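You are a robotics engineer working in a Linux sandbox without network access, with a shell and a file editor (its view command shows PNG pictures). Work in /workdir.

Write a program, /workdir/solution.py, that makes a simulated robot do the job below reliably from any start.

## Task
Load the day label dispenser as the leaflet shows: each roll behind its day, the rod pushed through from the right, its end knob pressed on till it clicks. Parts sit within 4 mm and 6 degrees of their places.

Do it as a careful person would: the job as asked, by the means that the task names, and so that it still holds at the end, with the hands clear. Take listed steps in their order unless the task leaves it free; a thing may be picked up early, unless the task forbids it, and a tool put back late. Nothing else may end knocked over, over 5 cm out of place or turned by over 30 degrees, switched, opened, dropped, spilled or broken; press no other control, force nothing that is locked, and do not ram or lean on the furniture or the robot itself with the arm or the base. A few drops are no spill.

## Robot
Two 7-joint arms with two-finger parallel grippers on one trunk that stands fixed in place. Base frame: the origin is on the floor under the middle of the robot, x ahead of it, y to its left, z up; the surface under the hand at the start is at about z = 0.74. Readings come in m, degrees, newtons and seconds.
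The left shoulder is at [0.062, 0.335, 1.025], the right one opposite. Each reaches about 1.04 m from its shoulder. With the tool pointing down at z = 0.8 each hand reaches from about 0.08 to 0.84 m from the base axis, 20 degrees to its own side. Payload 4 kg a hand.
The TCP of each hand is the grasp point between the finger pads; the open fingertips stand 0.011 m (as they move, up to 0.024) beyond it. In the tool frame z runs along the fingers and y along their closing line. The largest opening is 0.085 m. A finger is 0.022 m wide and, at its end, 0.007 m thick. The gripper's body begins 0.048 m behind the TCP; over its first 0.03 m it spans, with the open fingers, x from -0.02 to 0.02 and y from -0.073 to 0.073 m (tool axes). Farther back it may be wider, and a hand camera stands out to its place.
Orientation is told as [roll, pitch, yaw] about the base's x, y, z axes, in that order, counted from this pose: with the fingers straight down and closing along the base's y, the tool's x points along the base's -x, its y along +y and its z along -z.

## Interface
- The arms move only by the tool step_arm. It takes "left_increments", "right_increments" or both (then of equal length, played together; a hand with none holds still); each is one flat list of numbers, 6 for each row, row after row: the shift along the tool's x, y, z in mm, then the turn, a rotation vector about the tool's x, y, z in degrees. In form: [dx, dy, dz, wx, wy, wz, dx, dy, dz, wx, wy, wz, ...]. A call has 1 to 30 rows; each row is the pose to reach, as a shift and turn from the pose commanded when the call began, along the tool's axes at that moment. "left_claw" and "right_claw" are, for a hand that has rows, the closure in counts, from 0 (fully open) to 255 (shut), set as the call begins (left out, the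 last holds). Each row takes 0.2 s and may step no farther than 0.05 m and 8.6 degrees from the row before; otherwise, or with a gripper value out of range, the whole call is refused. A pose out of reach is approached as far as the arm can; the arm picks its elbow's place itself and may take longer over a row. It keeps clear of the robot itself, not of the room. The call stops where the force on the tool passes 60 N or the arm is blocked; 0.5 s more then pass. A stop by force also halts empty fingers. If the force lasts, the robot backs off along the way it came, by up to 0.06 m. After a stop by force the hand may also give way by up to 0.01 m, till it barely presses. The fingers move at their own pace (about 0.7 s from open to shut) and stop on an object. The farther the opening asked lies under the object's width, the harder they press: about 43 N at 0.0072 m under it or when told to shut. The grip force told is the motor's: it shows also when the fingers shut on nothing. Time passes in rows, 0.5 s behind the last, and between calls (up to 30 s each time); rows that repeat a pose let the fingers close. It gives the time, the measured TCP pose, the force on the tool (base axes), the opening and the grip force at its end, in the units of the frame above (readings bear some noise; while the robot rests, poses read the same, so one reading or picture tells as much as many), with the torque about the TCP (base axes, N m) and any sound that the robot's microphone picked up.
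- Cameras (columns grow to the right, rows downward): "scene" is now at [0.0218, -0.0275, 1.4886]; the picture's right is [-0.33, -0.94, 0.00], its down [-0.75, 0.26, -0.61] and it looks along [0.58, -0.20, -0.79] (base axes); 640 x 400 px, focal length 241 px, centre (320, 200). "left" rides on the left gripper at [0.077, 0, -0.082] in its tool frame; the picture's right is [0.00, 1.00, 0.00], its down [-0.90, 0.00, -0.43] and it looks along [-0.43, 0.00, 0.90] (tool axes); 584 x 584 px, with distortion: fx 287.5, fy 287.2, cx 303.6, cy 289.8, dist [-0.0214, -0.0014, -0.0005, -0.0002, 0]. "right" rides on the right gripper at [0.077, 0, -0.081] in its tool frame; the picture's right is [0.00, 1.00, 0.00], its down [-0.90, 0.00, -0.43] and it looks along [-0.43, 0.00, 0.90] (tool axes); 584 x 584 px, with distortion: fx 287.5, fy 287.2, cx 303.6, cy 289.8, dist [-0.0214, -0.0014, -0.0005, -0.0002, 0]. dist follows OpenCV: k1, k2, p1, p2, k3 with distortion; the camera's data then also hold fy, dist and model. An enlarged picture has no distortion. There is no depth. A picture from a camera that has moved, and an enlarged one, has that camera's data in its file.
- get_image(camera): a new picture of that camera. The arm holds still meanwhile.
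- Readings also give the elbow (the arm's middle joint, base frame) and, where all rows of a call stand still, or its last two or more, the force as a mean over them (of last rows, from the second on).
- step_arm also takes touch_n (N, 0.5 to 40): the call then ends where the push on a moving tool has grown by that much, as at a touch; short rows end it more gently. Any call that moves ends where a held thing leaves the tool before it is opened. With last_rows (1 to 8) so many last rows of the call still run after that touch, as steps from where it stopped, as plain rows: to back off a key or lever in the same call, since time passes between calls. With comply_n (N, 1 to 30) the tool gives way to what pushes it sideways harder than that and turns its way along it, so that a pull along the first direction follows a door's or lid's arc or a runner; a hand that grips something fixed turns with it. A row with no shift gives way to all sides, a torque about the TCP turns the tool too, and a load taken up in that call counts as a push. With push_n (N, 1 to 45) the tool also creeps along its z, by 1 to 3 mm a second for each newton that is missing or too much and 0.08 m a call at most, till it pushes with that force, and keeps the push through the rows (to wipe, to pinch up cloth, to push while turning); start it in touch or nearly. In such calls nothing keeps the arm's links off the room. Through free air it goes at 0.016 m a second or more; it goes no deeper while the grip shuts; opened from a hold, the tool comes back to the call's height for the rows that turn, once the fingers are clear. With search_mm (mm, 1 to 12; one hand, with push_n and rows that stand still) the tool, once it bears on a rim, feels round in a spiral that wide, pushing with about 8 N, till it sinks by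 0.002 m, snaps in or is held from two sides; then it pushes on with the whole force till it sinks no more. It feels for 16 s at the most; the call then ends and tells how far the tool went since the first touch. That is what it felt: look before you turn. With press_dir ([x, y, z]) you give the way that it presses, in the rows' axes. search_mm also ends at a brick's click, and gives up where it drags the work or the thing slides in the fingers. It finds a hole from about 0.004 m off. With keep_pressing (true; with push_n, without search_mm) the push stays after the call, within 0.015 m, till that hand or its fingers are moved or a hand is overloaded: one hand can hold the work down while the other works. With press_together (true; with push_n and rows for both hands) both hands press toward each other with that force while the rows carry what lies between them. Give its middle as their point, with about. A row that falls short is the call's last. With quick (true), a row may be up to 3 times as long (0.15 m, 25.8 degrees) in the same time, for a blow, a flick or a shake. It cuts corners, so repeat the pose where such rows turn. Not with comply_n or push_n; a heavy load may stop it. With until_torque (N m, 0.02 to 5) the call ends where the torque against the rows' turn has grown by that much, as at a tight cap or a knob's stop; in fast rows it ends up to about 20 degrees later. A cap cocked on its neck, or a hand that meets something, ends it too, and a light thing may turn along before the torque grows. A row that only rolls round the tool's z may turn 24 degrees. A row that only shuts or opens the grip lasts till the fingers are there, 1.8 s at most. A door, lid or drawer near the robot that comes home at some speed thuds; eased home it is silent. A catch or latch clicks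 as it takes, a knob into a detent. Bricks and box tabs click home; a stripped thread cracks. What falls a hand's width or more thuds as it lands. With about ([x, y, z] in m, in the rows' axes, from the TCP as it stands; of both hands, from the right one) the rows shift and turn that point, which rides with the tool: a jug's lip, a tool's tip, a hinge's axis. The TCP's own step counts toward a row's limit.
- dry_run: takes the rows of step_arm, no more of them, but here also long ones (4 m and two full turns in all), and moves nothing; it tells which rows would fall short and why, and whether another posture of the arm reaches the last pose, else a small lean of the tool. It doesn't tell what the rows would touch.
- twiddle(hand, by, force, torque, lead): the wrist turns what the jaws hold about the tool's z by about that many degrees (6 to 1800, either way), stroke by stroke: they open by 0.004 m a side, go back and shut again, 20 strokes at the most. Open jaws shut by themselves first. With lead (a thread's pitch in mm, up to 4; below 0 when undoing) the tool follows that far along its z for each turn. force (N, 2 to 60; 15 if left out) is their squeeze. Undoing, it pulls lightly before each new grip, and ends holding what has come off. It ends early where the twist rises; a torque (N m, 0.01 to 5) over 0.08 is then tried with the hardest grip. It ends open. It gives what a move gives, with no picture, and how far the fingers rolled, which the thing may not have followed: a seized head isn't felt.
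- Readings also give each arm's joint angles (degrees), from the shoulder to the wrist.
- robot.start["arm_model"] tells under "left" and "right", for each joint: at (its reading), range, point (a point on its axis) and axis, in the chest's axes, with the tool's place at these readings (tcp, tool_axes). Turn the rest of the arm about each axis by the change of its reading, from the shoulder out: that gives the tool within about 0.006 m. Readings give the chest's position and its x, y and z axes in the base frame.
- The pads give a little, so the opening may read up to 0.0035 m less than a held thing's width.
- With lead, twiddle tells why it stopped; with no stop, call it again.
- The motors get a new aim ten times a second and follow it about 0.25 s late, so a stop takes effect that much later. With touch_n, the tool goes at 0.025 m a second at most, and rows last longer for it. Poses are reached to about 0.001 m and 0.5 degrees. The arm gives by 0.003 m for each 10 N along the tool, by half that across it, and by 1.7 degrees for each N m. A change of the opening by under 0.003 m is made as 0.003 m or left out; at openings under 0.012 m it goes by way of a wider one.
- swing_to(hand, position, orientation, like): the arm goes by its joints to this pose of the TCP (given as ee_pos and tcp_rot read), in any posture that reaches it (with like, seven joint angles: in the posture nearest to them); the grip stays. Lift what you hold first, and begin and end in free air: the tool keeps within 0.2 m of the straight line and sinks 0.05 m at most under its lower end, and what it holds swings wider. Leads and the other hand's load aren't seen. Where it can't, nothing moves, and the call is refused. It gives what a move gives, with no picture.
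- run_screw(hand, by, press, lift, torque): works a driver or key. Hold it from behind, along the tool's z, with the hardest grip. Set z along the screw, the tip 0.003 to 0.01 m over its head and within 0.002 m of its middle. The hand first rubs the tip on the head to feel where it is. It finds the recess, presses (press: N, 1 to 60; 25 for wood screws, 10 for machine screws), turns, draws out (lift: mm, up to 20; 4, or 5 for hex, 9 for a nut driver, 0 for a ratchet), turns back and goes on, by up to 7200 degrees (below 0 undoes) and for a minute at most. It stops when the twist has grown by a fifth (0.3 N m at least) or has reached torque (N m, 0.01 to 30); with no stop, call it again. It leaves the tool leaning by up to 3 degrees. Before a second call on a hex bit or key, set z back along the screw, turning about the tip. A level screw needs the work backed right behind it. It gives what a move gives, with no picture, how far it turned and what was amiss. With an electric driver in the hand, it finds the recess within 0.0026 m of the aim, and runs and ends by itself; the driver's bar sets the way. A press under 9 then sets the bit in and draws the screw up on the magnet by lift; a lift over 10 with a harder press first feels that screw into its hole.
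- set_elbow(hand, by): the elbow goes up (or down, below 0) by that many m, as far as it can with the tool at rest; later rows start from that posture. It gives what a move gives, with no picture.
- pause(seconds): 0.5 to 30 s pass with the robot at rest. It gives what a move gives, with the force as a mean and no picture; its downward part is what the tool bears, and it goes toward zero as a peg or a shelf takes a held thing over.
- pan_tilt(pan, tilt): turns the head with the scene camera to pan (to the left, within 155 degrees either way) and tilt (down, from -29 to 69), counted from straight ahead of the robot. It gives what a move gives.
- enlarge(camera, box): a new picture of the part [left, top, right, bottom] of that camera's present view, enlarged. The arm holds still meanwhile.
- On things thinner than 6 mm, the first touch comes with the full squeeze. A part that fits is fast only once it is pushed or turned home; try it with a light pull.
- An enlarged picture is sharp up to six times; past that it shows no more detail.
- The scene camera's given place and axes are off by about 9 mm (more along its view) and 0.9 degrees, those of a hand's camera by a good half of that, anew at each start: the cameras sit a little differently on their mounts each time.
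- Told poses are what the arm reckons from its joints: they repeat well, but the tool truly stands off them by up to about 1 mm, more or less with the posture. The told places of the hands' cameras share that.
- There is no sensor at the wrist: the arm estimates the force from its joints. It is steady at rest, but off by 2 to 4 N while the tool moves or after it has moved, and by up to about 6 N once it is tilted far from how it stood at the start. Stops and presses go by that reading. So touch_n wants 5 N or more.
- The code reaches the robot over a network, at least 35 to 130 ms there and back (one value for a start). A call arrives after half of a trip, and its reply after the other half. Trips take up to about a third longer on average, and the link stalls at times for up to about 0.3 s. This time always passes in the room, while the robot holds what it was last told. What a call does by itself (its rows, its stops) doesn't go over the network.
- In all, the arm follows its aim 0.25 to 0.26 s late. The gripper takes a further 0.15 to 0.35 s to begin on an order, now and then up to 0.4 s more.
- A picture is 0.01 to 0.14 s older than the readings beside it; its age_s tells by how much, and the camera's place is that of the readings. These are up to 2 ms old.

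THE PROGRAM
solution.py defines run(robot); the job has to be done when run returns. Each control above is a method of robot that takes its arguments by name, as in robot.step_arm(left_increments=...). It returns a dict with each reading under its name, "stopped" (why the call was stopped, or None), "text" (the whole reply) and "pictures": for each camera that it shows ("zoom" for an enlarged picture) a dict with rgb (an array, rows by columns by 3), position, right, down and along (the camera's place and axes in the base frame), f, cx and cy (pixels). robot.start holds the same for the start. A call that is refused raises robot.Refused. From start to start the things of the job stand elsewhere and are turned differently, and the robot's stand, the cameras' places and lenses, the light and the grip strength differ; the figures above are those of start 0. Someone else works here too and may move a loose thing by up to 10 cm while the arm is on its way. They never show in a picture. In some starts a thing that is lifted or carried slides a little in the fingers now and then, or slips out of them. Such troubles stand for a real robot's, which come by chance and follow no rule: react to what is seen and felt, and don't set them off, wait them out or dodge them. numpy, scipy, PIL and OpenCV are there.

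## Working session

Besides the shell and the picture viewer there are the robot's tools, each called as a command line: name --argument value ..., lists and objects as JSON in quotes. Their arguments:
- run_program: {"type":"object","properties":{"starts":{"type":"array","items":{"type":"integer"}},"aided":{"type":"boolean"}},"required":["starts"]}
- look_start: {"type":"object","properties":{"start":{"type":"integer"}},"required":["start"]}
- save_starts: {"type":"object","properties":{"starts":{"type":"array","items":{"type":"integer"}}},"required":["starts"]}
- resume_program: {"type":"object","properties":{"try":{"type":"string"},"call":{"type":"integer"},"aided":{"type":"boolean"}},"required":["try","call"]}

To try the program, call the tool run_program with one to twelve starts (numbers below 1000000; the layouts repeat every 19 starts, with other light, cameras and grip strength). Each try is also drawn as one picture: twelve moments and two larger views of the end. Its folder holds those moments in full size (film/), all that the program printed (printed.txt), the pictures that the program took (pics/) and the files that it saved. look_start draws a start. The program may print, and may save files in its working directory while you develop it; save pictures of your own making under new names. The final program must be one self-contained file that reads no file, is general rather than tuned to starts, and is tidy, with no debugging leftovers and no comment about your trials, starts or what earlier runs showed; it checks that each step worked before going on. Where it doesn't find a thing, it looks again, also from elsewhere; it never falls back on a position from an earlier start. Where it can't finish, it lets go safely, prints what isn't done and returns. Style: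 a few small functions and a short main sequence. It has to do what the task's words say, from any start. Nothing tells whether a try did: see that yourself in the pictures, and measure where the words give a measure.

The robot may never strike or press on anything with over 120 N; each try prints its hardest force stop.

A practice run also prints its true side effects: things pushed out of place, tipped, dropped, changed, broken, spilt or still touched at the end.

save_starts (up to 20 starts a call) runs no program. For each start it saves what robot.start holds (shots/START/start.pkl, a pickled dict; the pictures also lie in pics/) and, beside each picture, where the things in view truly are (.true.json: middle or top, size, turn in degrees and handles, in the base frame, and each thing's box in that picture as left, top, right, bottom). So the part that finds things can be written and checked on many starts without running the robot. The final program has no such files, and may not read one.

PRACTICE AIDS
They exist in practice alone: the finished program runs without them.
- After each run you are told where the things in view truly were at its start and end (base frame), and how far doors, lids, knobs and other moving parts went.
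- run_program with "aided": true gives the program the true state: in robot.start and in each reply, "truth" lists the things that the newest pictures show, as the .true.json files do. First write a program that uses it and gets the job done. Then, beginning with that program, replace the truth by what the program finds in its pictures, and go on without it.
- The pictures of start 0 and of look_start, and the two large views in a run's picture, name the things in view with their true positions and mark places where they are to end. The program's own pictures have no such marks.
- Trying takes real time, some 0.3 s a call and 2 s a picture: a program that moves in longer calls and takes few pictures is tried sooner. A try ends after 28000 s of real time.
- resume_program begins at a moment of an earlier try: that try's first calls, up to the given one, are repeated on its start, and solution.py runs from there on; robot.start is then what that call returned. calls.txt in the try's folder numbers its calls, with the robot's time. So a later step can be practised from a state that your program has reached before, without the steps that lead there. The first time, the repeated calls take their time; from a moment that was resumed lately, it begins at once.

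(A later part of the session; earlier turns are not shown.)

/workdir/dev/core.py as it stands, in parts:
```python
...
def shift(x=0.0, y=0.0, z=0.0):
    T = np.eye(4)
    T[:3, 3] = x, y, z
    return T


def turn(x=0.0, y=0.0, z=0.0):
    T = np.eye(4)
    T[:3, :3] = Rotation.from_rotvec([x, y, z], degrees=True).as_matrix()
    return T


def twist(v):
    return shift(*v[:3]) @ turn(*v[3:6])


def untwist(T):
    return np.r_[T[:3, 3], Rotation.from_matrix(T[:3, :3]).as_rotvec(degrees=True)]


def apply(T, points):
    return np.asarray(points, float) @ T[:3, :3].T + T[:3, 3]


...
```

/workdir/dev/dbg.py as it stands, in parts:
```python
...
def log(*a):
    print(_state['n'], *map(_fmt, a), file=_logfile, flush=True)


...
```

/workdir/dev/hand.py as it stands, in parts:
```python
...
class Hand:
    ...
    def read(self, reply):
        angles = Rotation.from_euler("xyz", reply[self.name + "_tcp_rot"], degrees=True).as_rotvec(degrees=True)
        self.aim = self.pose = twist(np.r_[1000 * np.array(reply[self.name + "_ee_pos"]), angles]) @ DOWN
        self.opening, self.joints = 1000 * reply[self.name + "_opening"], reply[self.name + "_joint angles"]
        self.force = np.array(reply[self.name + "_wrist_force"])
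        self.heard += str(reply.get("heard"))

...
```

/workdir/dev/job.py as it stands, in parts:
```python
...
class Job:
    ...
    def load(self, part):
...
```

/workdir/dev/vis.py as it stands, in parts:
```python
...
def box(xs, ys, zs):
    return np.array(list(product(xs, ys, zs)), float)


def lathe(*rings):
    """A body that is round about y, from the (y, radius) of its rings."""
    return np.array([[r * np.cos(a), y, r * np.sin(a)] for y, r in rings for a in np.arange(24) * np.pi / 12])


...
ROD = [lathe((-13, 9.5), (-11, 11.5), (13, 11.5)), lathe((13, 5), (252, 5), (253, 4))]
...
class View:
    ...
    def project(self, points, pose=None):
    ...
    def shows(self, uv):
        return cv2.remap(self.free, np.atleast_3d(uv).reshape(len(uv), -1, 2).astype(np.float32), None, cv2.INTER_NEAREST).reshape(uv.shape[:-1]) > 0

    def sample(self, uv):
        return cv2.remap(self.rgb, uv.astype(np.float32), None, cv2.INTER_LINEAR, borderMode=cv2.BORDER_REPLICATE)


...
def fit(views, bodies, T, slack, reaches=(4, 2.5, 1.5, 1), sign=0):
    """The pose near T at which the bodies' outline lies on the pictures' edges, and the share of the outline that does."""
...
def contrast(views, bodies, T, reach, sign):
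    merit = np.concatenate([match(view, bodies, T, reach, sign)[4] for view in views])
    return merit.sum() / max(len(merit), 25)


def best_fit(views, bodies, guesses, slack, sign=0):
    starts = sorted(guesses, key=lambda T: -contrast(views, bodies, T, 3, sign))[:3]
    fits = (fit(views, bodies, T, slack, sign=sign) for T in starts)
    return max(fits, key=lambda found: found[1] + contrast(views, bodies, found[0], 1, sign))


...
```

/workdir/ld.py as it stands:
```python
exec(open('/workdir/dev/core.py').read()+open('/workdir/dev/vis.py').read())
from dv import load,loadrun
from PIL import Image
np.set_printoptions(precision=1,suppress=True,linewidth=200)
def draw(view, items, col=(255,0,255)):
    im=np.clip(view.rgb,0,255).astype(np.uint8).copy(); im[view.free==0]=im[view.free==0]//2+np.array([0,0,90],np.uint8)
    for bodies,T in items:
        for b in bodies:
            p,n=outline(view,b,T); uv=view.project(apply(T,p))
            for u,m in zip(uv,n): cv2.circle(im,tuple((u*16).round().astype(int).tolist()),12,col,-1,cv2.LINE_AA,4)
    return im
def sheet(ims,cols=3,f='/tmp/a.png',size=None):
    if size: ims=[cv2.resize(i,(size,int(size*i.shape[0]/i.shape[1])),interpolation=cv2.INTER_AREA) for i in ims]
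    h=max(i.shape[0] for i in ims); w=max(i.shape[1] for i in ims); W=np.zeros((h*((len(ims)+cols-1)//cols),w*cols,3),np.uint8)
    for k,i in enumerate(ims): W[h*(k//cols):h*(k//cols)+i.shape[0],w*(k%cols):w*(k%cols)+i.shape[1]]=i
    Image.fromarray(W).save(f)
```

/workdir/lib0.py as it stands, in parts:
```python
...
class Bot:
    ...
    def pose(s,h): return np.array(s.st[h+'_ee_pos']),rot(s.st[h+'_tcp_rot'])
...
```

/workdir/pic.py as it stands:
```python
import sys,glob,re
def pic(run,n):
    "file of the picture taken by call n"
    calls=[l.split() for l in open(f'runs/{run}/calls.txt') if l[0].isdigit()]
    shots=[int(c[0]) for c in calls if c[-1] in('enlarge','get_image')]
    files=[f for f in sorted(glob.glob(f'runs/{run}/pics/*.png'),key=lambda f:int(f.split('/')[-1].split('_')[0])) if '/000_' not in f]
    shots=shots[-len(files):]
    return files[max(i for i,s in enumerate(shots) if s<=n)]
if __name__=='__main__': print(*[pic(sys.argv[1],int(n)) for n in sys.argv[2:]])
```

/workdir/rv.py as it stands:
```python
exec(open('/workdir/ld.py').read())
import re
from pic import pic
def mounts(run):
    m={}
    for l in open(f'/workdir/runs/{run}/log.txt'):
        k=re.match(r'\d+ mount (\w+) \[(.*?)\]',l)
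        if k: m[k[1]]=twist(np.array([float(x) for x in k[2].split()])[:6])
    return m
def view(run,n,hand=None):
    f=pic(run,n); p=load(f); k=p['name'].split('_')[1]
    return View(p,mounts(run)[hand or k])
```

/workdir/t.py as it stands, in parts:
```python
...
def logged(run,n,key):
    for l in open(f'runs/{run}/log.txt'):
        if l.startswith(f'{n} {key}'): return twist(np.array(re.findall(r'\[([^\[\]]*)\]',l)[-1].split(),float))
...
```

View /tmp/a.png

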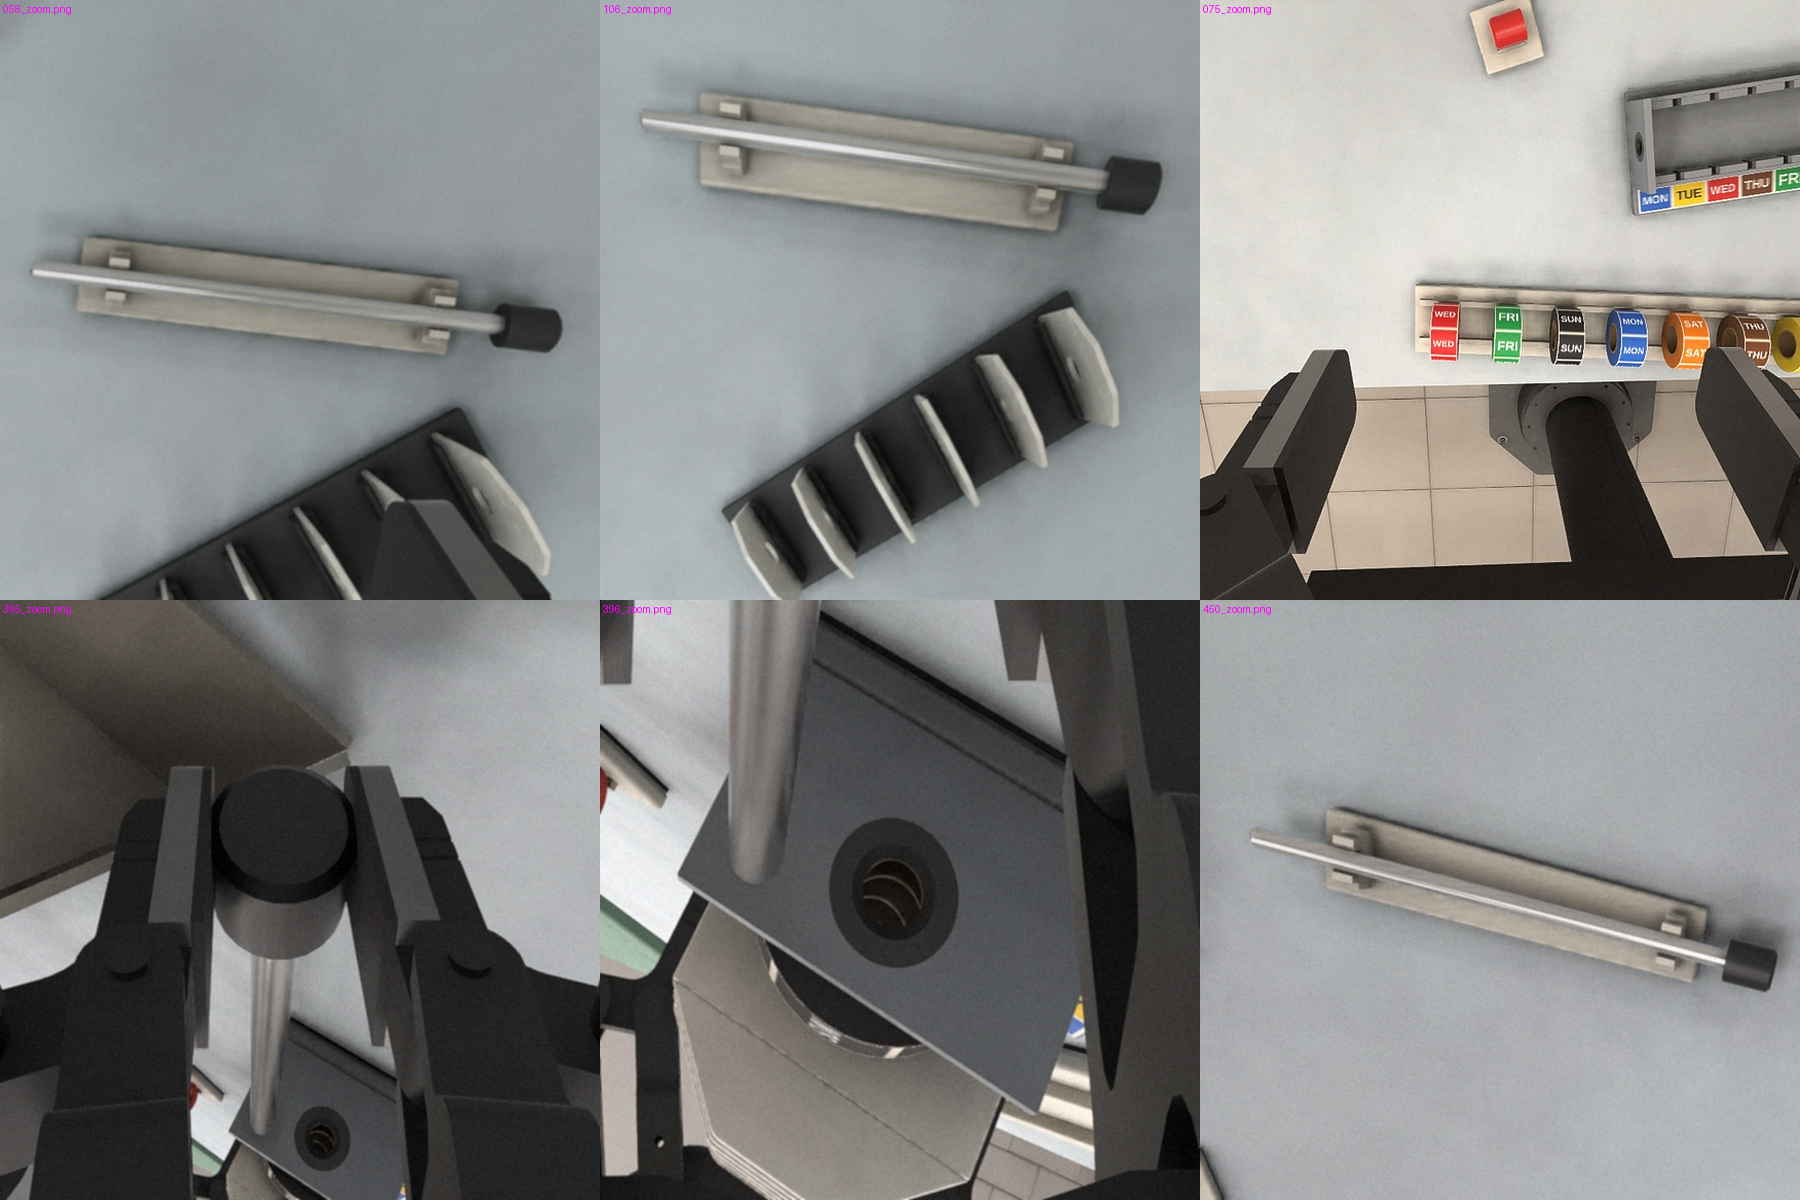

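```bash
cd /workdir; cat > r1.py <<'EOF'
from rv import *
import glob,ast,pickle
def truth(run,n,name):
    for l in open(f'runs/{run}/truth.txt'):
        k,r=l.split(' ',1)
        if int(k)==n: return [t for t in ast.literal_eval(r) if t[0]==name]
def vec(l): return [np.array(x.split(),float) for x in re.findall(r'\[([^\[\]]*)\]',l)]
if __name__=='__main__':
    data=[]
    for d in sorted(glob.glob('runs/02[5-9]_*')+glob.glob('runs/03[04]_*')):
        run=d.split('/')[1]
        try: lines=open(d+'/log.txt').readlines()
        except: continue
        if not any(' mount ' in l for l in lines): continue
        for l in lines:
            w=l.split()
            if w[1:3]==['spot','rod'] and int(w[0])<130:
                n=int(w[0]); T=twist(vec(l)[0]); t=truth(run,n,'dispenser rod')
                ok=bool(t) and norm(apply(T,[0,120,0])-1000*np.array(t[0][1]))<15
                near=bool(t) and abs(norm(T[:3,3]-1000*np.array(t[0][1]))-120)<8 and not ok
                data.append((run,n,T,float(w[3]),ok,near))
    pickle.dump(data,open('/tmp/rods.pkl','wb'))
    print(len(data),sum(d[4] for d in data))
    print('true',sorted(d[3] for d in data if d[4])); print('false',sorted(d[3] for d in data if not d[4])[-15:]); print([(d[0],d[1],d[3]) for d in data if d[5]])
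EOF
python r1.py; cat pic.py | head -3; sed -n 1,30p dv.py
```

```text
179 57
true [0.52, 0.56, 0.58, 0.59, 0.59, 0.59, 0.6, 0.6, 0.6, 0.61, 0.62, 0.64, 0.66, 0.68, 0.68, 0.75, 0.76, 0.77, 0.77, 0.81, 0.83, 0.83, 0.84, 0.84, 0.85, 0.85, 0.86, 0.86, 0.87, 0.87, 0.88, 0.89, 0.89, 0.89, 0.89, 0.89, 0.89, 0.89, 0.9, 0.9, 0.9, 0.9, 0.9, 0.9, 0.91, 0.91, 0.91, 0.91, 0.92, 0.92, 0.92, 0.94, 0.95, 0.95, 0.95, 0.96, 0.97]
false [0.63, 0.65, 0.65, 0.65, 0.66, 0.67, 0.68, 0.68, 0.69, 0.71, 0.71, 0.72, 0.73, 0.76, 0.82]
[('034_start14', 67, 0.68), ('034_start27', 93, 0.47)]
import sys,glob,re
def pic(run,n):
    "file of the picture taken by call n"
import numpy as np, cv2, json, glob, os
from PIL import Image
from scipy.spatial.transform import Rotation as Rot
from scipy.optimize import least_squares
from scipy.ndimage import map_coordinates
def load(f):
    f=f.replace('.png','').replace('.json','')
    d=json.load(open(f+'.json')); d={k:(np.array(v) if isinstance(v,list) else v) for k,v in d.items()}
    d['rgb']=np.array(Image.open(f+'.png').convert('RGB')); d['name']=os.path.basename(f); return d
def loadrun(run):
    out=[];cam=None
    for f in sorted(glob.glob(run+'/pics/*.png')):
        p=load(f); k=p['name'].split('_')[1]
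        if k!='zoom': cam=k
        p['cam']=cam; out.append(p)
    return out
def campose(p,c=None):
    A=np.stack([p['right'],p['down'],p['along']],1); u,_,vt=np.linalg.svd(A); A=u@vt; o=p['position']
    if c is not None: o=o+A@c[:3]; A=A@Rot.from_rotvec(c[3:6]).as_matrix()
    return o,A
def proj(p,X,c=None):
    o,A=campose(p,c); q=(np.asarray(X)-o)@A; x=q[...,0]/q[...,2]; y=q[...,1]/q[...,2]
    if 'dist' in p:
        k1,k2,p1,p2,k3=p['dist']; r=x*x+y*y; s=1+r*(k1+r*(k2+r*k3))
        x,y=x*s+2*p1*x*y+p2*(r+2*x*x), y*s+p1*(r+2*y*y)+2*p2*x*y
    return np.stack([p['cx']-.5+p['f']*x,p['cy']-.5+p.get('fy',p['f'])*y],-1)
def ray(p,uv,c=None):
    o,A=campose(p,c); K=np.array([[p['f'],0,p['cx']-.5],[0,p.get('fy',p['f']),p['cy']-.5],[0,0,1]])
    n=cv2.undistortPoints(np.array(uv,float).reshape(-1,1,2),K,p.get('dist',np.zeros(5)).astype(float)).reshape(-1,2)
    d=np.c_[n,np.ones(len(n))]@A.T; return o,d/np.linalg.norm(d,axis=1)[:,None]
```

```bash
cd /workdir; cat > r2.py <<'EOF'
from r1 import *
data=pickle.load(open('/tmp/rods.pkl','rb'))
out=[];ims=[]
for run,n,T,q,ok,near in data:
    f=pic(run,n); p=load(f); m=mounts(run)
    hand='left' if 'dist' in p else None
    # pick the hand by which overview picture came before
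    k=int(f.split('/')[-1][:3]); prev=[g for g in sorted(glob.glob(f'runs/{run}/pics/*.png')) if int(g.split('/')[-1].split('_')[0])<k and 'zoom' not in g][-1]
    v=View(p,m[prev.split('_')[-1][:-4]])
    Th,h=fit(v,ROD[:1],T,(2,2,0,0,0,1),(2.5,1.5),1)
    c=contrast(v,ROD[:1],Th,1,1)
    cs=contrast(v,ROD[1:],T,1.5,0)
    out.append((ok,q,h,c,cs))
    if (ok and (q<.61 or h<.7)) or (not ok and h>.6): ims.append((ok,run,n,q,h,draw(v,[(ROD,T)])))
out=np.array(out); np.set_printoptions(precision=2)
for k in (2,3,4): print('true',np.sort(out[out[:,0]==1,k])[:12],'false',np.sort(out[out[:,0]==0,k])[-8:])
print([i[:5] for i in ims][:20])
sheet([i[5] for i in ims[:12]],4,size=450)
EOF
python r2.py
```

```text
true [0.33 0.9  0.91 0.91 0.91 0.91 0.91 0.91 0.93 0.93 0.93 0.93] false [0.55 0.56 0.56 0.57 0.59 0.59 0.6  0.85]
true [0.1  0.31 0.31 0.32 0.32 0.32 0.32 0.33 0.33 0.33 0.33 0.34] false [0.22 0.22 0.22 0.24 0.25 0.26 0.27 0.27]
true [0.19 0.24 0.24 0.25 0.25 0.25 0.27 0.28 0.28 0.28 0.28 0.28] false [0.34 0.34 0.35 0.37 0.37 0.37 0.38 0.39]
[(np.True_, '027_start2', 50, 0.58, np.float64(0.9772727272727273)), (np.True_, '029_start14', 51, 0.56, np.float64(0.9318181818181818)), (np.True_, '029_start14', 66, 0.52, np.float64(0.32608695652173914)), (np.True_, '030_start2', 48, 0.6, np.float64(0.9772727272727273)), (np.True_, '034_start14', 51, 0.59, np.float64(0.9318181818181818)), (np.True_, '034_start16', 46, 0.6, np.float64(0.9318181818181818)), (np.True_, '034_start27', 46, 0.59, np.float64(0.9318181818181818)), (np.False_, '034_start27', 66, 0.5, np.float64(0.8478260869565217)), (np.True_, '034_start27', 72, 0.6, np.float64(0.9545454545454546)), (np.True_, '034_start27', 107, 0.59, np.float64(1.0))]
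```

```bash
cd /workdir; cat > r3.py <<'EOF'
from r1 import *
def cases():
    for d in sorted(glob.glob('runs/02[5-9]_*')+glob.glob('runs/03[04]_*')):
        run=d.split('/')[1]
        try: lines=open(d+'/log.txt').readlines()
        except: continue
        if not any(' mount ' in l for l in lines): continue
        for i,l in enumerate(lines):
            w=l.split()
            if w[1:3]==['held','rod']:
                n=int(w[0]); nxt=[x for x in lines[i:i+6] if ' rod [0 0]' in x]
                yield run,n,float(w[3]),vec(l)[0],(float(nxt[0].split()[-1]) if nxt else None)
LENS=None
def setup(run,n):
    v=view(run,n,'right')
    p0=load(sorted(glob.glob(f'runs/{run}/pics/*right.png'))[0]); 
    return v
if __name__=='__main__':
    ims=[]
    for run,n,q,e,short in cases():
        print(run,n,q,e,short)
EOF
python r3.py | awk '{print}' | grep -v "030_\|034_" | cut -c1-100; grep -n "held rod" runs/034_start16/log.txt; cat runs/034_start16/pics/395_zoom.json
```

```text
025_start18 365 0.84 [-0.6 -0.3 -1.1 -0.4 -0.  -0.2] -0.84
025_start7 567 0.9 [-0.8  0.6  0.4 -0.  -0.  -0.3] -0.45
027_start1 402 0.91 [ 0.4 -0.7  0.6 -0.3  0.   0.2] -0.39
028_start6 488 0.93 [ 0.1  0.9 -0.2 -0.9 -0.  -0.2] 0.6
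028_start8 422 0.87 [-0.3 -0.3  0.6 -0.2 -0.  -0.2] -0.59
028_start9 409 0.91 [-1.1 -0.4 -0.1 -0.2 -0.  -0.3] -0.15
029_start12 330 0.92 [ 0.5  0.3 -0.1 -0.1 -0.   0. ] 0.12
029_start14 905 0.9 [-0.2 -0.4  0.8  0.1  0.  -0.1] 196.2
029_start14 975 0.86 [-0.5 -0.5  4.2 -0.4 -0.  -0.5] 198.8
029_start14 1048 0.85 [-0.6  0.5  2.  -0.2 -0.  -0.1] 197.3
029_start14 1119 0.85 [-1.4 -0.2  5.5 -0.8  0.  -0.2] 197.9
029_start14 1205 0.7 [-0.8 -1.3  3.1  2.7 -0.  -0.7] 237.1
029_start14 1274 0.86 [-0.4 -0.5  7.7 -1.1 -0.  -0. ] 198.7
029_start15 608 0.84 [-0.6  2.1 -0.4  0.   0.   0.1] 0.27
029_start16 699 0.91 [-0.6 -0.6  1.7  0.1 -0.  -0.5] 0.12
029_start17 386 0.88 [ 0.2 -0.5  0.7 -0.1 -0.   0.1] -0.19
161:354 held rod 0.76 22.8 [-0.16 0.32 0.08 -1.6 0.00 0.08]
207:459 held rod 0.76 22.3 [-1.17 -3.2 4.1 -2.2 -0.00 -0.18]
243:546 held rod 0.68 22.3 [-0.45 6.2 4.4 -1.6 -0.00 0.38]
{"position": [0.8847, -0.3229, 0.8346], "right": [-0.7822, -0.3687, -0.5022], "down": [-0.6219, 0.4114, 0.6664], "along": [-0.0391, 0.8335, -0.5511], "f": 734.3, "cx": 239.8, "cy": 76.4, "age_s": 0.113}
```

```bash
cd /workdir; cat > r4.py <<'EOF'
from r3 import *
def prior(run,n,v):
    base=None
    for l in open(f'runs/{run}/log.txt'):
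        w=l.split()
        if int(w[0])<n and w[1]=='sight': base=twist(vec(l)[0])
    T=shift(*base[:3,:3]@[24,-252,10])@base@shift(0,-126,38)
    c=apply(inv(T),v.pose[:3,3])
    return T@turn(y=np.degrees(np.arctan2(c[0],c[2]))),base
def crop(v,T,im,r=45):
    u=v.project(apply(T,[0,253,0])); u=u.round().astype(int)
    im=cv2.copyMakeBorder(im,r,r,r,r,cv2.BORDER_CONSTANT)
    return cv2.resize(im[u[1]:u[1]+2*r,u[0]:u[0]+2*r],(220,220),interpolation=cv2.INTER_CUBIC)
if __name__=='__main__':
    ims=[]
    for run,n,q,e,short in cases():
        v=view(run,n,'right'); T,base=prior(run,n,v)
        im=crop(v,T,v.rgb.astype(np.uint8)); cv2.putText(im,f'{run[1:3]}_{run[9:]} {n} {e[3]:.1f} {short}',(2,14),0,.45,(255,0,255),1); ims.append(im)
    sheet(ims,8)
EOF
python r4.py
```

```text
(no output)
```

View /tmp/a.png

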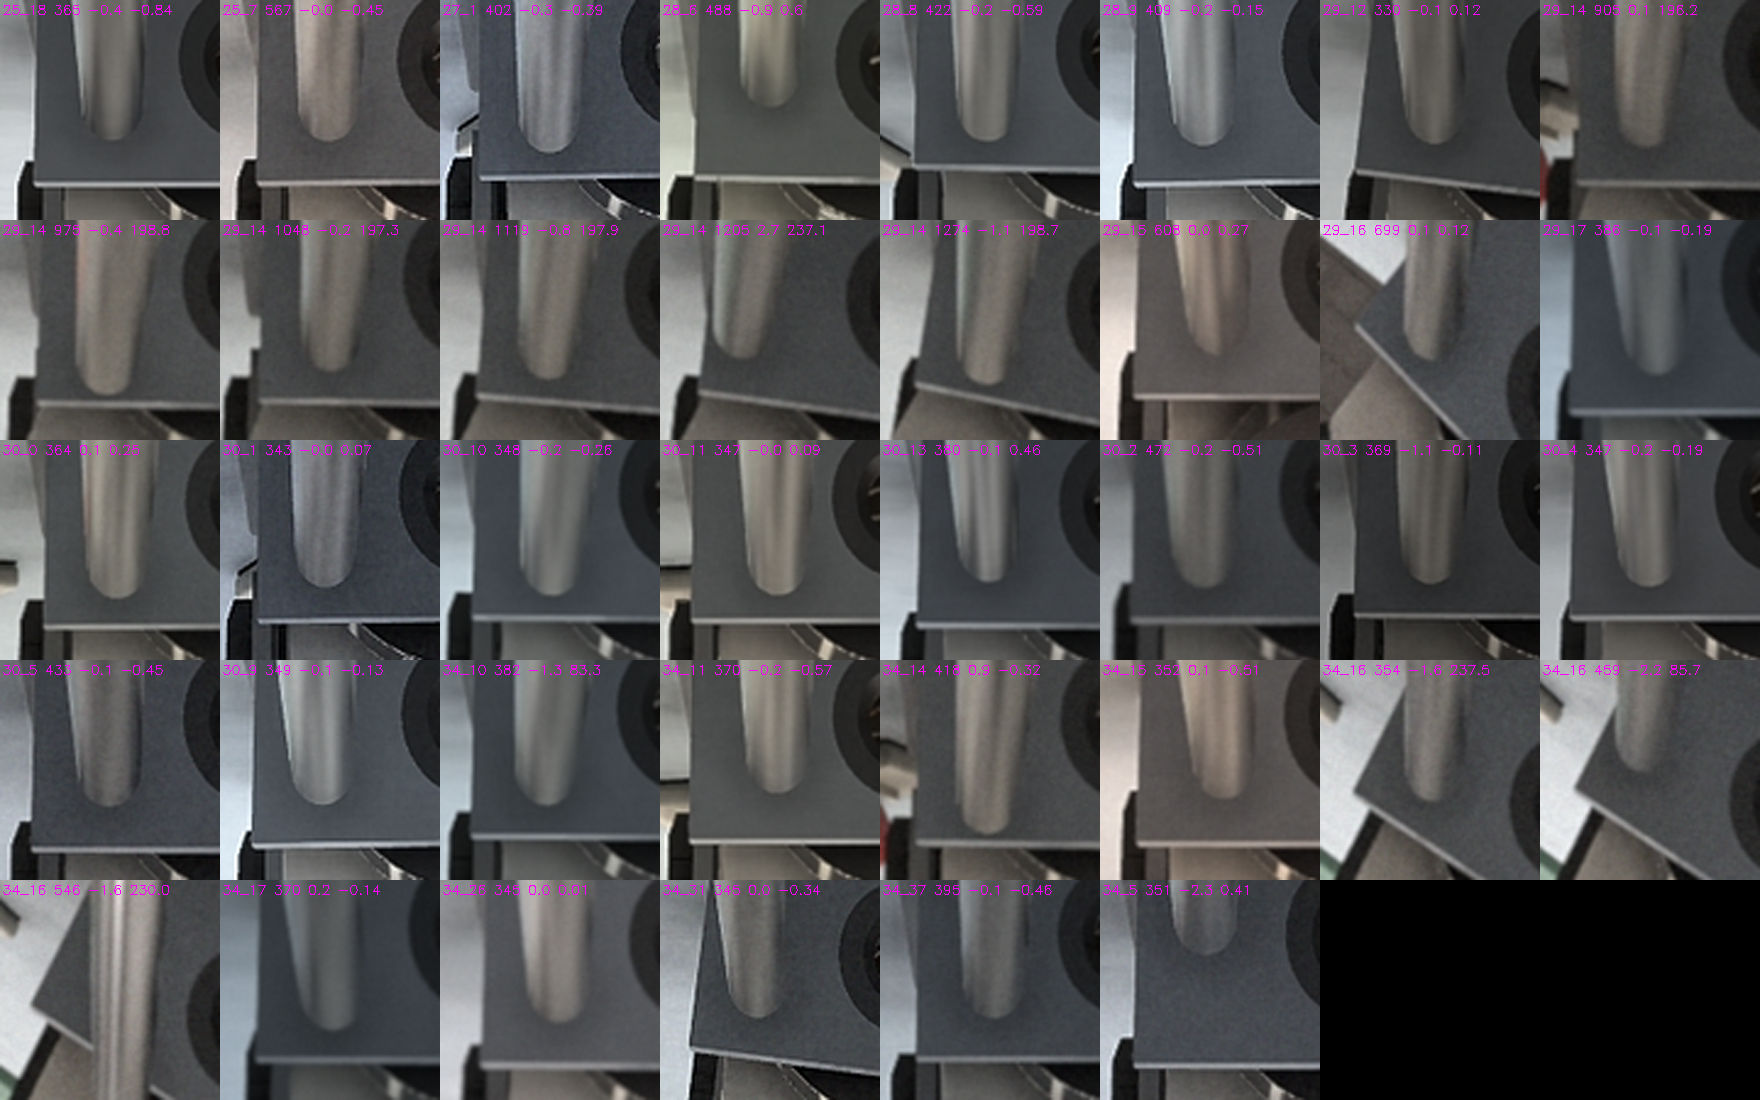

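```bash
cd /workdir; cat > r5.py <<'EOF'
from r4 import *
import time
TIP=[lathe((249,5),(252,5),(253,4))]
ims=[]
for run,n,q,e,short in cases():
    v=view(run,n,'right'); T,base=prior(run,n,v); z=view(run,n+1,'right')
    if q<.56: continue
    t0=time.time()
    head,h=best_fit(v,ROD[:1],[T@shift(0,y,zz) for y in (-4,0,4) for zz in (-4,0,4)],(0.5,2,2,1,0,0))
    head=shift(*(head-T)[:3,3])@T
    G=sorted((head@turn(a,0,b) for a in np.arange(-8,4,.25) for b in np.arange(-1,1.1,.25)),key=lambda G:-contrast(z,TIP,G,1,-1))
    F,s=fit(z,TIP,G[0],(0,0,0,1,0,1),(1.5,1),-1)
    c=contrast(z,TIP,F,1,-1); other=next(g for g in G if norm(apply(g,[0,253,0])-apply(F,[0,253,0]))>4)
    d=untwist(inv(T)@F)
    im=crop(z,F,draw(z,[(TIP,F)]),60); cv2.putText(im,f'{run[1:3]}_{run[9:]} {d[3]:.1f} s{s:.2f} c{c:.2f}/{contrast(z,TIP,other,1,-1):.2f}',(2,14),0,.42,(0,255,0),1); cv2.putText(im,f'h{h:.2f} {time.time()-t0:.1f}s',(2,30),0,.42,(0,255,0),1); ims.append(im)
sheet(ims,8)
EOF
python r5.py
```

```text
(no output)
```

View /tmp/a.png

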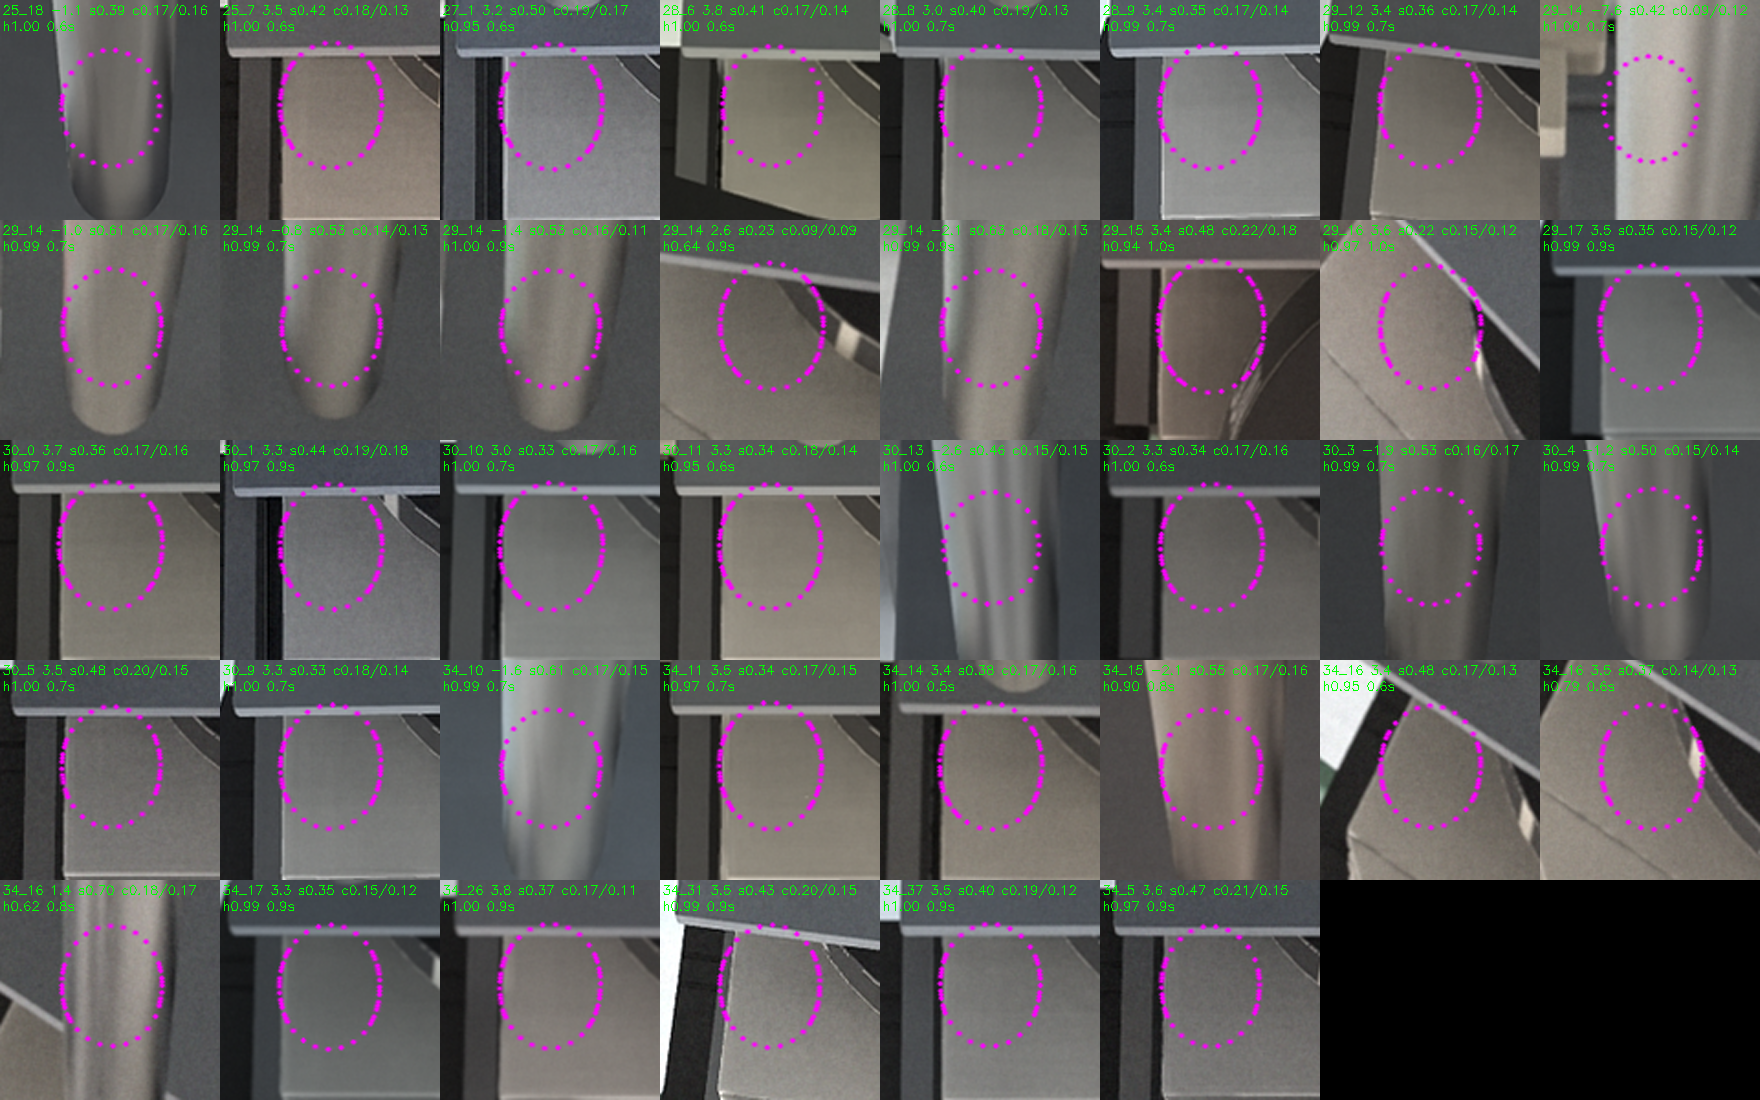

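```bash
cd /workdir; cat > r5.py <<'EOF'
from r4 import *
import time
TIP=[lathe((249,5),(252,5),(253,4))]
def droop(view,T):
    angles=np.arange(-7,7,0.025)
    lines=np.array([apply(T@turn(x=a),box(np.arange(-1.5,1.6,.25),[252],[4.9])) for a in angles])
    change=norm(gaussian_filter1d(np.log(view.sample(view.project(lines)).mean(1)+10),4,axis=0,order=1),axis=1)*view.shows(view.project(lines)).all(1)
    first=(change>TH).argmax()
    k=first+change[first:first+12].argmax()
    return T@turn(x=angles[k]),change[k],change[:max(first-12,1)].max()
TH=.012
ims=[]
for run,n,q,e,short in cases():
    v=view(run,n,'right'); T,base=prior(run,n,v); z=view(run,n+1,'right')
    t0=time.time()
    head,h=best_fit(v,ROD[:1],[T@shift(0,y,zz) for y in (-4,0,4) for zz in (-4,0,4)],(0.5,2,2,1,0,0))
    head=shift(*(head-T)[:3,3])@T
    F,_,_=droop(z,head)
    F,s=best_fit(v,ROD,[F@turn(z=a) for a in (-.6,0,.6)],(0.5,1,1,0,0,1))
    F,c,b=droop(z,F)
    d=untwist(inv(T)@F)
    im=crop(z,F,draw(z,[(TIP,F)]),60); cv2.putText(im,f'{run[1:3]}_{run[9:]} {d[3]:.1f} s{s:.2f} c{c:.3f}/{b:.3f}',(2,14),0,.42,(0,255,0),1); cv2.putText(im,f'h{h:.2f} {time.time()-t0:.1f}s',(2,30),0,.42,(0,255,0),1); ims.append(im)
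sheet(ims,8)
EOF
python r5.py
```

```text
(no output)
```

View /tmp/a.png

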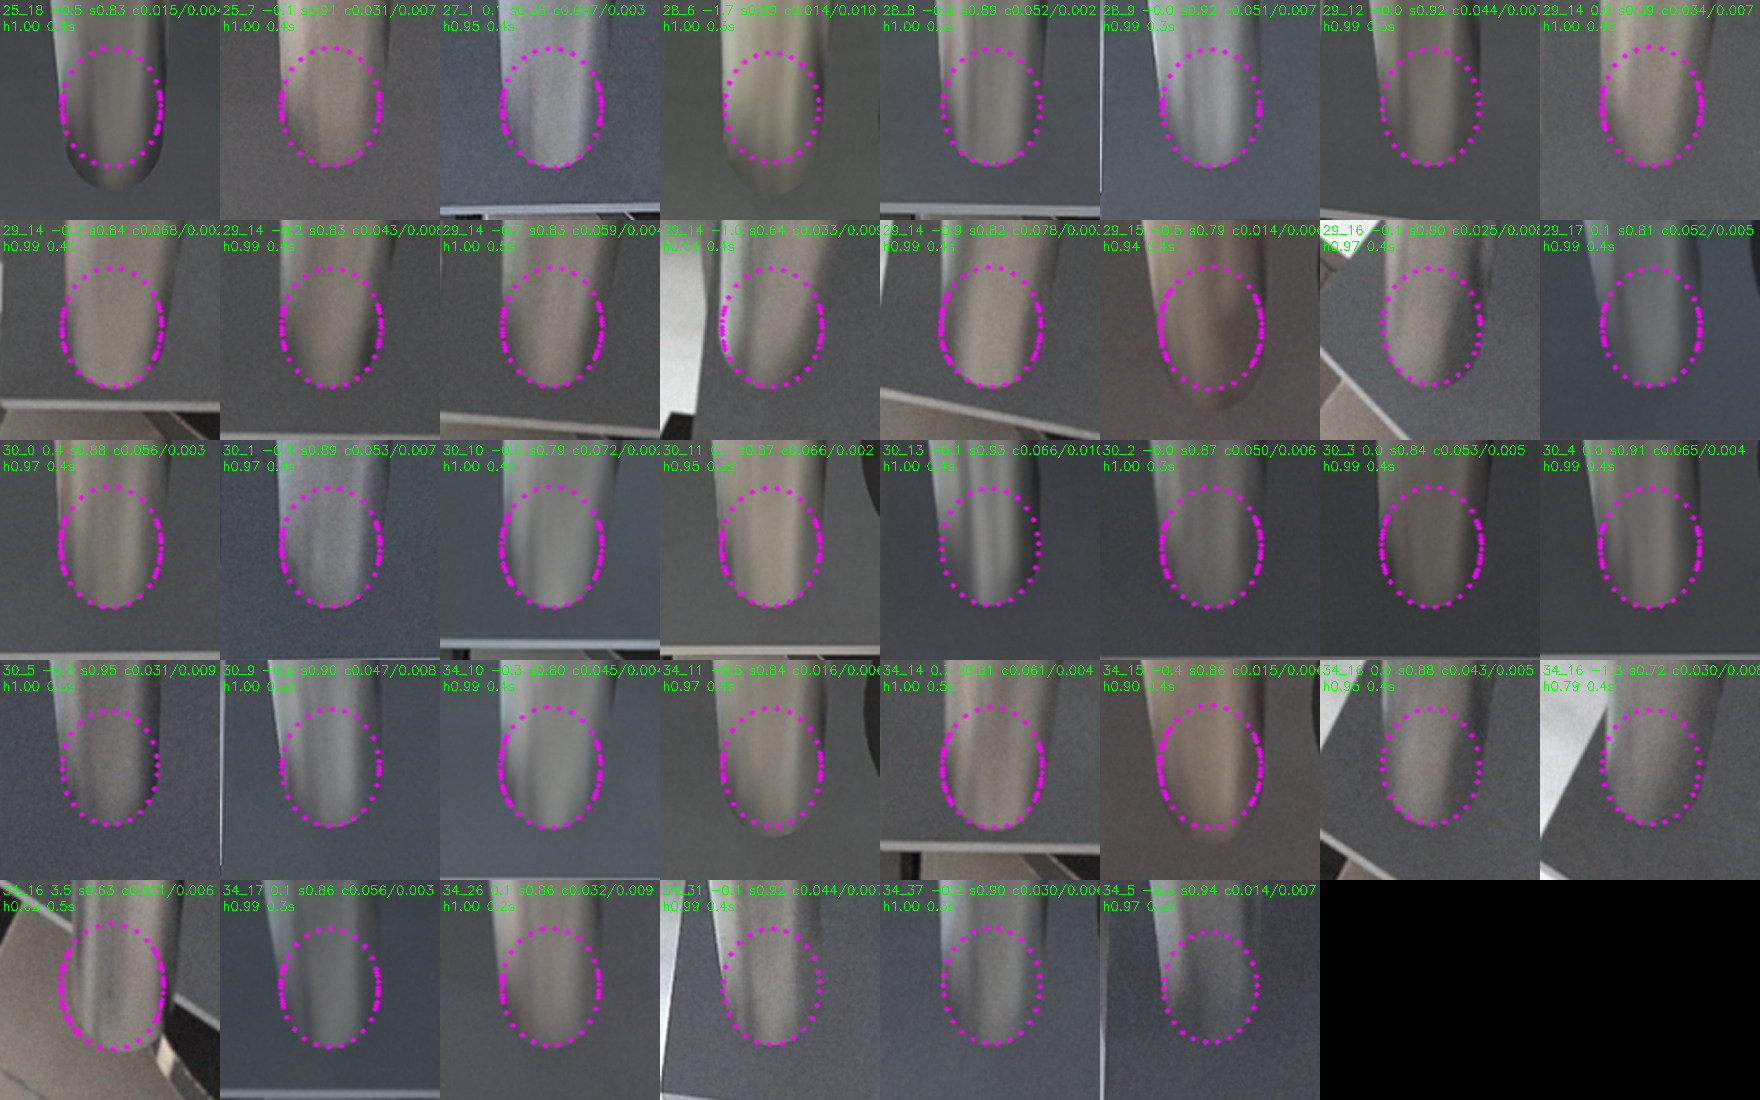

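```bash
cd /workdir; python - <<'EOF'
s=open('r5.py').read()
s=s.replace("""    change=norm(gaussian_filter1d(np.log(view.sample(view.project(lines)).mean(1)+10),4,axis=0,order=1),axis=1)*view.shows(view.project(lines)).all(1)
    first=(change>TH).argmax()
    k=first+change[first:first+12].argmax()
    return T@turn(x=angles[k]),change[k],change[:max(first-12,1)].max()
TH=.012""","""    level=np.log(view.sample(view.project(lines)).mean(1)+10)
    change=norm(gaussian_filter1d(level,2.5,axis=0,order=1)-gaussian_filter1d(level,10,axis=0,order=1),axis=1)*view.shows(view.project(lines)).all(1)
    first=(change>TH).argmax()
    k=first+change[first:first+20].argmax()
    return T@turn(x=angles[k]),change[k],change[:max(first-12,1)].max()
TH=.011""").replace("ims.append(im)","ims.append(im); print(run[1:3],run[9:],f'{d[3]:.1f} {c:.3f} {b:.3f}',end=' | ')")
open('r5.py','w').write(s)
EOF
python r5.py
```

```text
25 18 1.3 0.131 0.011 | 25 7 -0.1 0.030 0.003 | 27 1 0.1 0.077 0.004 | 28 6 1.4 0.133 0.009 | 28 8 -0.2 0.056 0.002 | 28 9 0.0 0.055 0.003 | 29 12 -0.0 0.046 0.003 | 29 14 0.0 0.032 0.004 | 29 14 -0.1 0.092 0.003 | 29 14 -0.2 0.041 0.005 | 29 14 -0.7 0.060 0.006 | 29 14 -0.9 0.027 0.004 | 29 14 -0.9 0.090 0.003 | 29 15 -0.1 0.013 0.008 | 29 16 -0.0 0.020 0.003 | 29 17 0.1 0.050 0.006 | 30 0 0.4 0.063 0.003 | 30 1 -0.1 0.056 0.006 | 30 10 -0.0 0.082 0.002 | 30 11 0.1 0.072 0.002 | 30 13 -0.1 0.069 0.002 | 30 2 -0.0 0.048 0.006 | 30 3 0.0 0.056 0.002 | 30 4 0.0 0.070 0.002 | 30 5 -0.1 0.027 0.004 | 30 9 -0.2 0.046 0.003 | 34 10 -0.3 0.046 0.005 | 34 11 -0.3 0.024 0.002 | 34 14 0.7 0.083 0.003 | 34 15 -0.1 0.013 0.002 | 34 16 0.0 0.042 0.005 | 34 16 -1.8 0.031 0.006 | Traceback (most recent call last):
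  File "/workdir/r5.py", line 23, in <module>
    im=crop(z,F,draw(z,[(TIP,F)]),60); cv2.putText(im,f'{run[1:3]}_{run[9:]} {d[3]:.1f} s{s:.2f} c{c:.3f}/{b:.3f}',(2,14),0,.42,(0,255,0),1); cv2.putText(im,f'h{h:.2f} {time.time()-t0:.1f}s',(2,30),0,.42,(0,255,0),1); ims.append(im); print(run[1:3],run[9:],f'{d[3]:.1f} {c:.3f} {b:.3f}',end=' | ')
  File "/workdir/r4.py", line 13, in crop
    return cv2.resize(im[u[1]:u[1]+2*r,u[0]:u[0]+2*r],(220,220),interpolation=cv2.INTER_CUBIC)
           ~~~~~~~~~~^^^^^^^^^^^^^^^^^^^^^^^^^^^^^^^^^^^^^^^^^^^^^^^^^^^^^^^^^^^^^^^^^^^^^^^^^
cv2.error: OpenCV(4.12.0) /io/opencv/modules/imgproc/src/resize.cpp:4208: error: (-215:Assertion failed) !ssize.empty() in function 'resize'
```

```bash
cd /workdir; python - <<'EOF'
s=open('r5.py').read()
s=s.replace("""    first=(change>TH).argmax()
    k=first+change[first:first+20].argmax()""","""    first=(norm(gaussian_filter1d(level,4,axis=0,order=1),axis=1)*view.shows(view.project(lines)).all(1)>TH).argmax()
    k=first+change[first:first+36].argmax()""").replace("TH=.011","TH=.012")
open('r5.py','w').write(s)
EOF
python r5.py
```

```text
25 18 -0.2 0.010 0.002 | 25 7 -0.1 0.030 0.003 | 27 1 0.8 0.108 0.003 | 28 6 -1.0 0.007 0.002 | 28 8 -0.2 0.056 0.002 | 28 9 0.0 0.055 0.003 | 29 12 -0.0 0.046 0.002 | 29 14 0.0 0.032 0.003 | 29 14 0.1 0.136 0.003 | 29 14 -0.2 0.041 0.003 | 29 14 -0.1 0.093 0.003 | 29 14 -1.0 0.005 0.003 | 29 14 -0.5 0.122 0.003 | 29 15 -0.1 0.013 0.004 | 29 16 0.0 0.018 0.003 | 29 17 0.1 0.050 0.002 | 30 0 0.4 0.063 0.003 | 30 1 -0.1 0.056 0.004 | 30 10 0.6 0.138 0.004 | 30 11 0.1 0.072 0.003 | 30 13 -0.1 0.069 0.002 | 30 2 -0.0 0.048 0.002 | 30 3 0.0 0.056 0.002 | 30 4 0.0 0.070 0.002 | 30 5 -0.1 0.027 0.004 | 30 9 -0.2 0.046 0.003 | 34 10 -0.3 0.046 0.002 | 34 11 -0.3 0.024 0.002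 | 34 14 1.0 0.135 0.003 | 34 15 -0.1 0.013 0.002 | 34 16 0.0 0.042 0.005 | 34 16 -1.8 0.031 0.004 | 34 16 3.5 0.025 0.006 | 34 17 0.1 0.055 0.002 | 34 26 0.1 0.025 0.002 | 34 31 -0.1 0.049 0.004 | 34 37 -0.1 0.029 0.004 | 34 5 -2.3 0.019 0.007 | 
```

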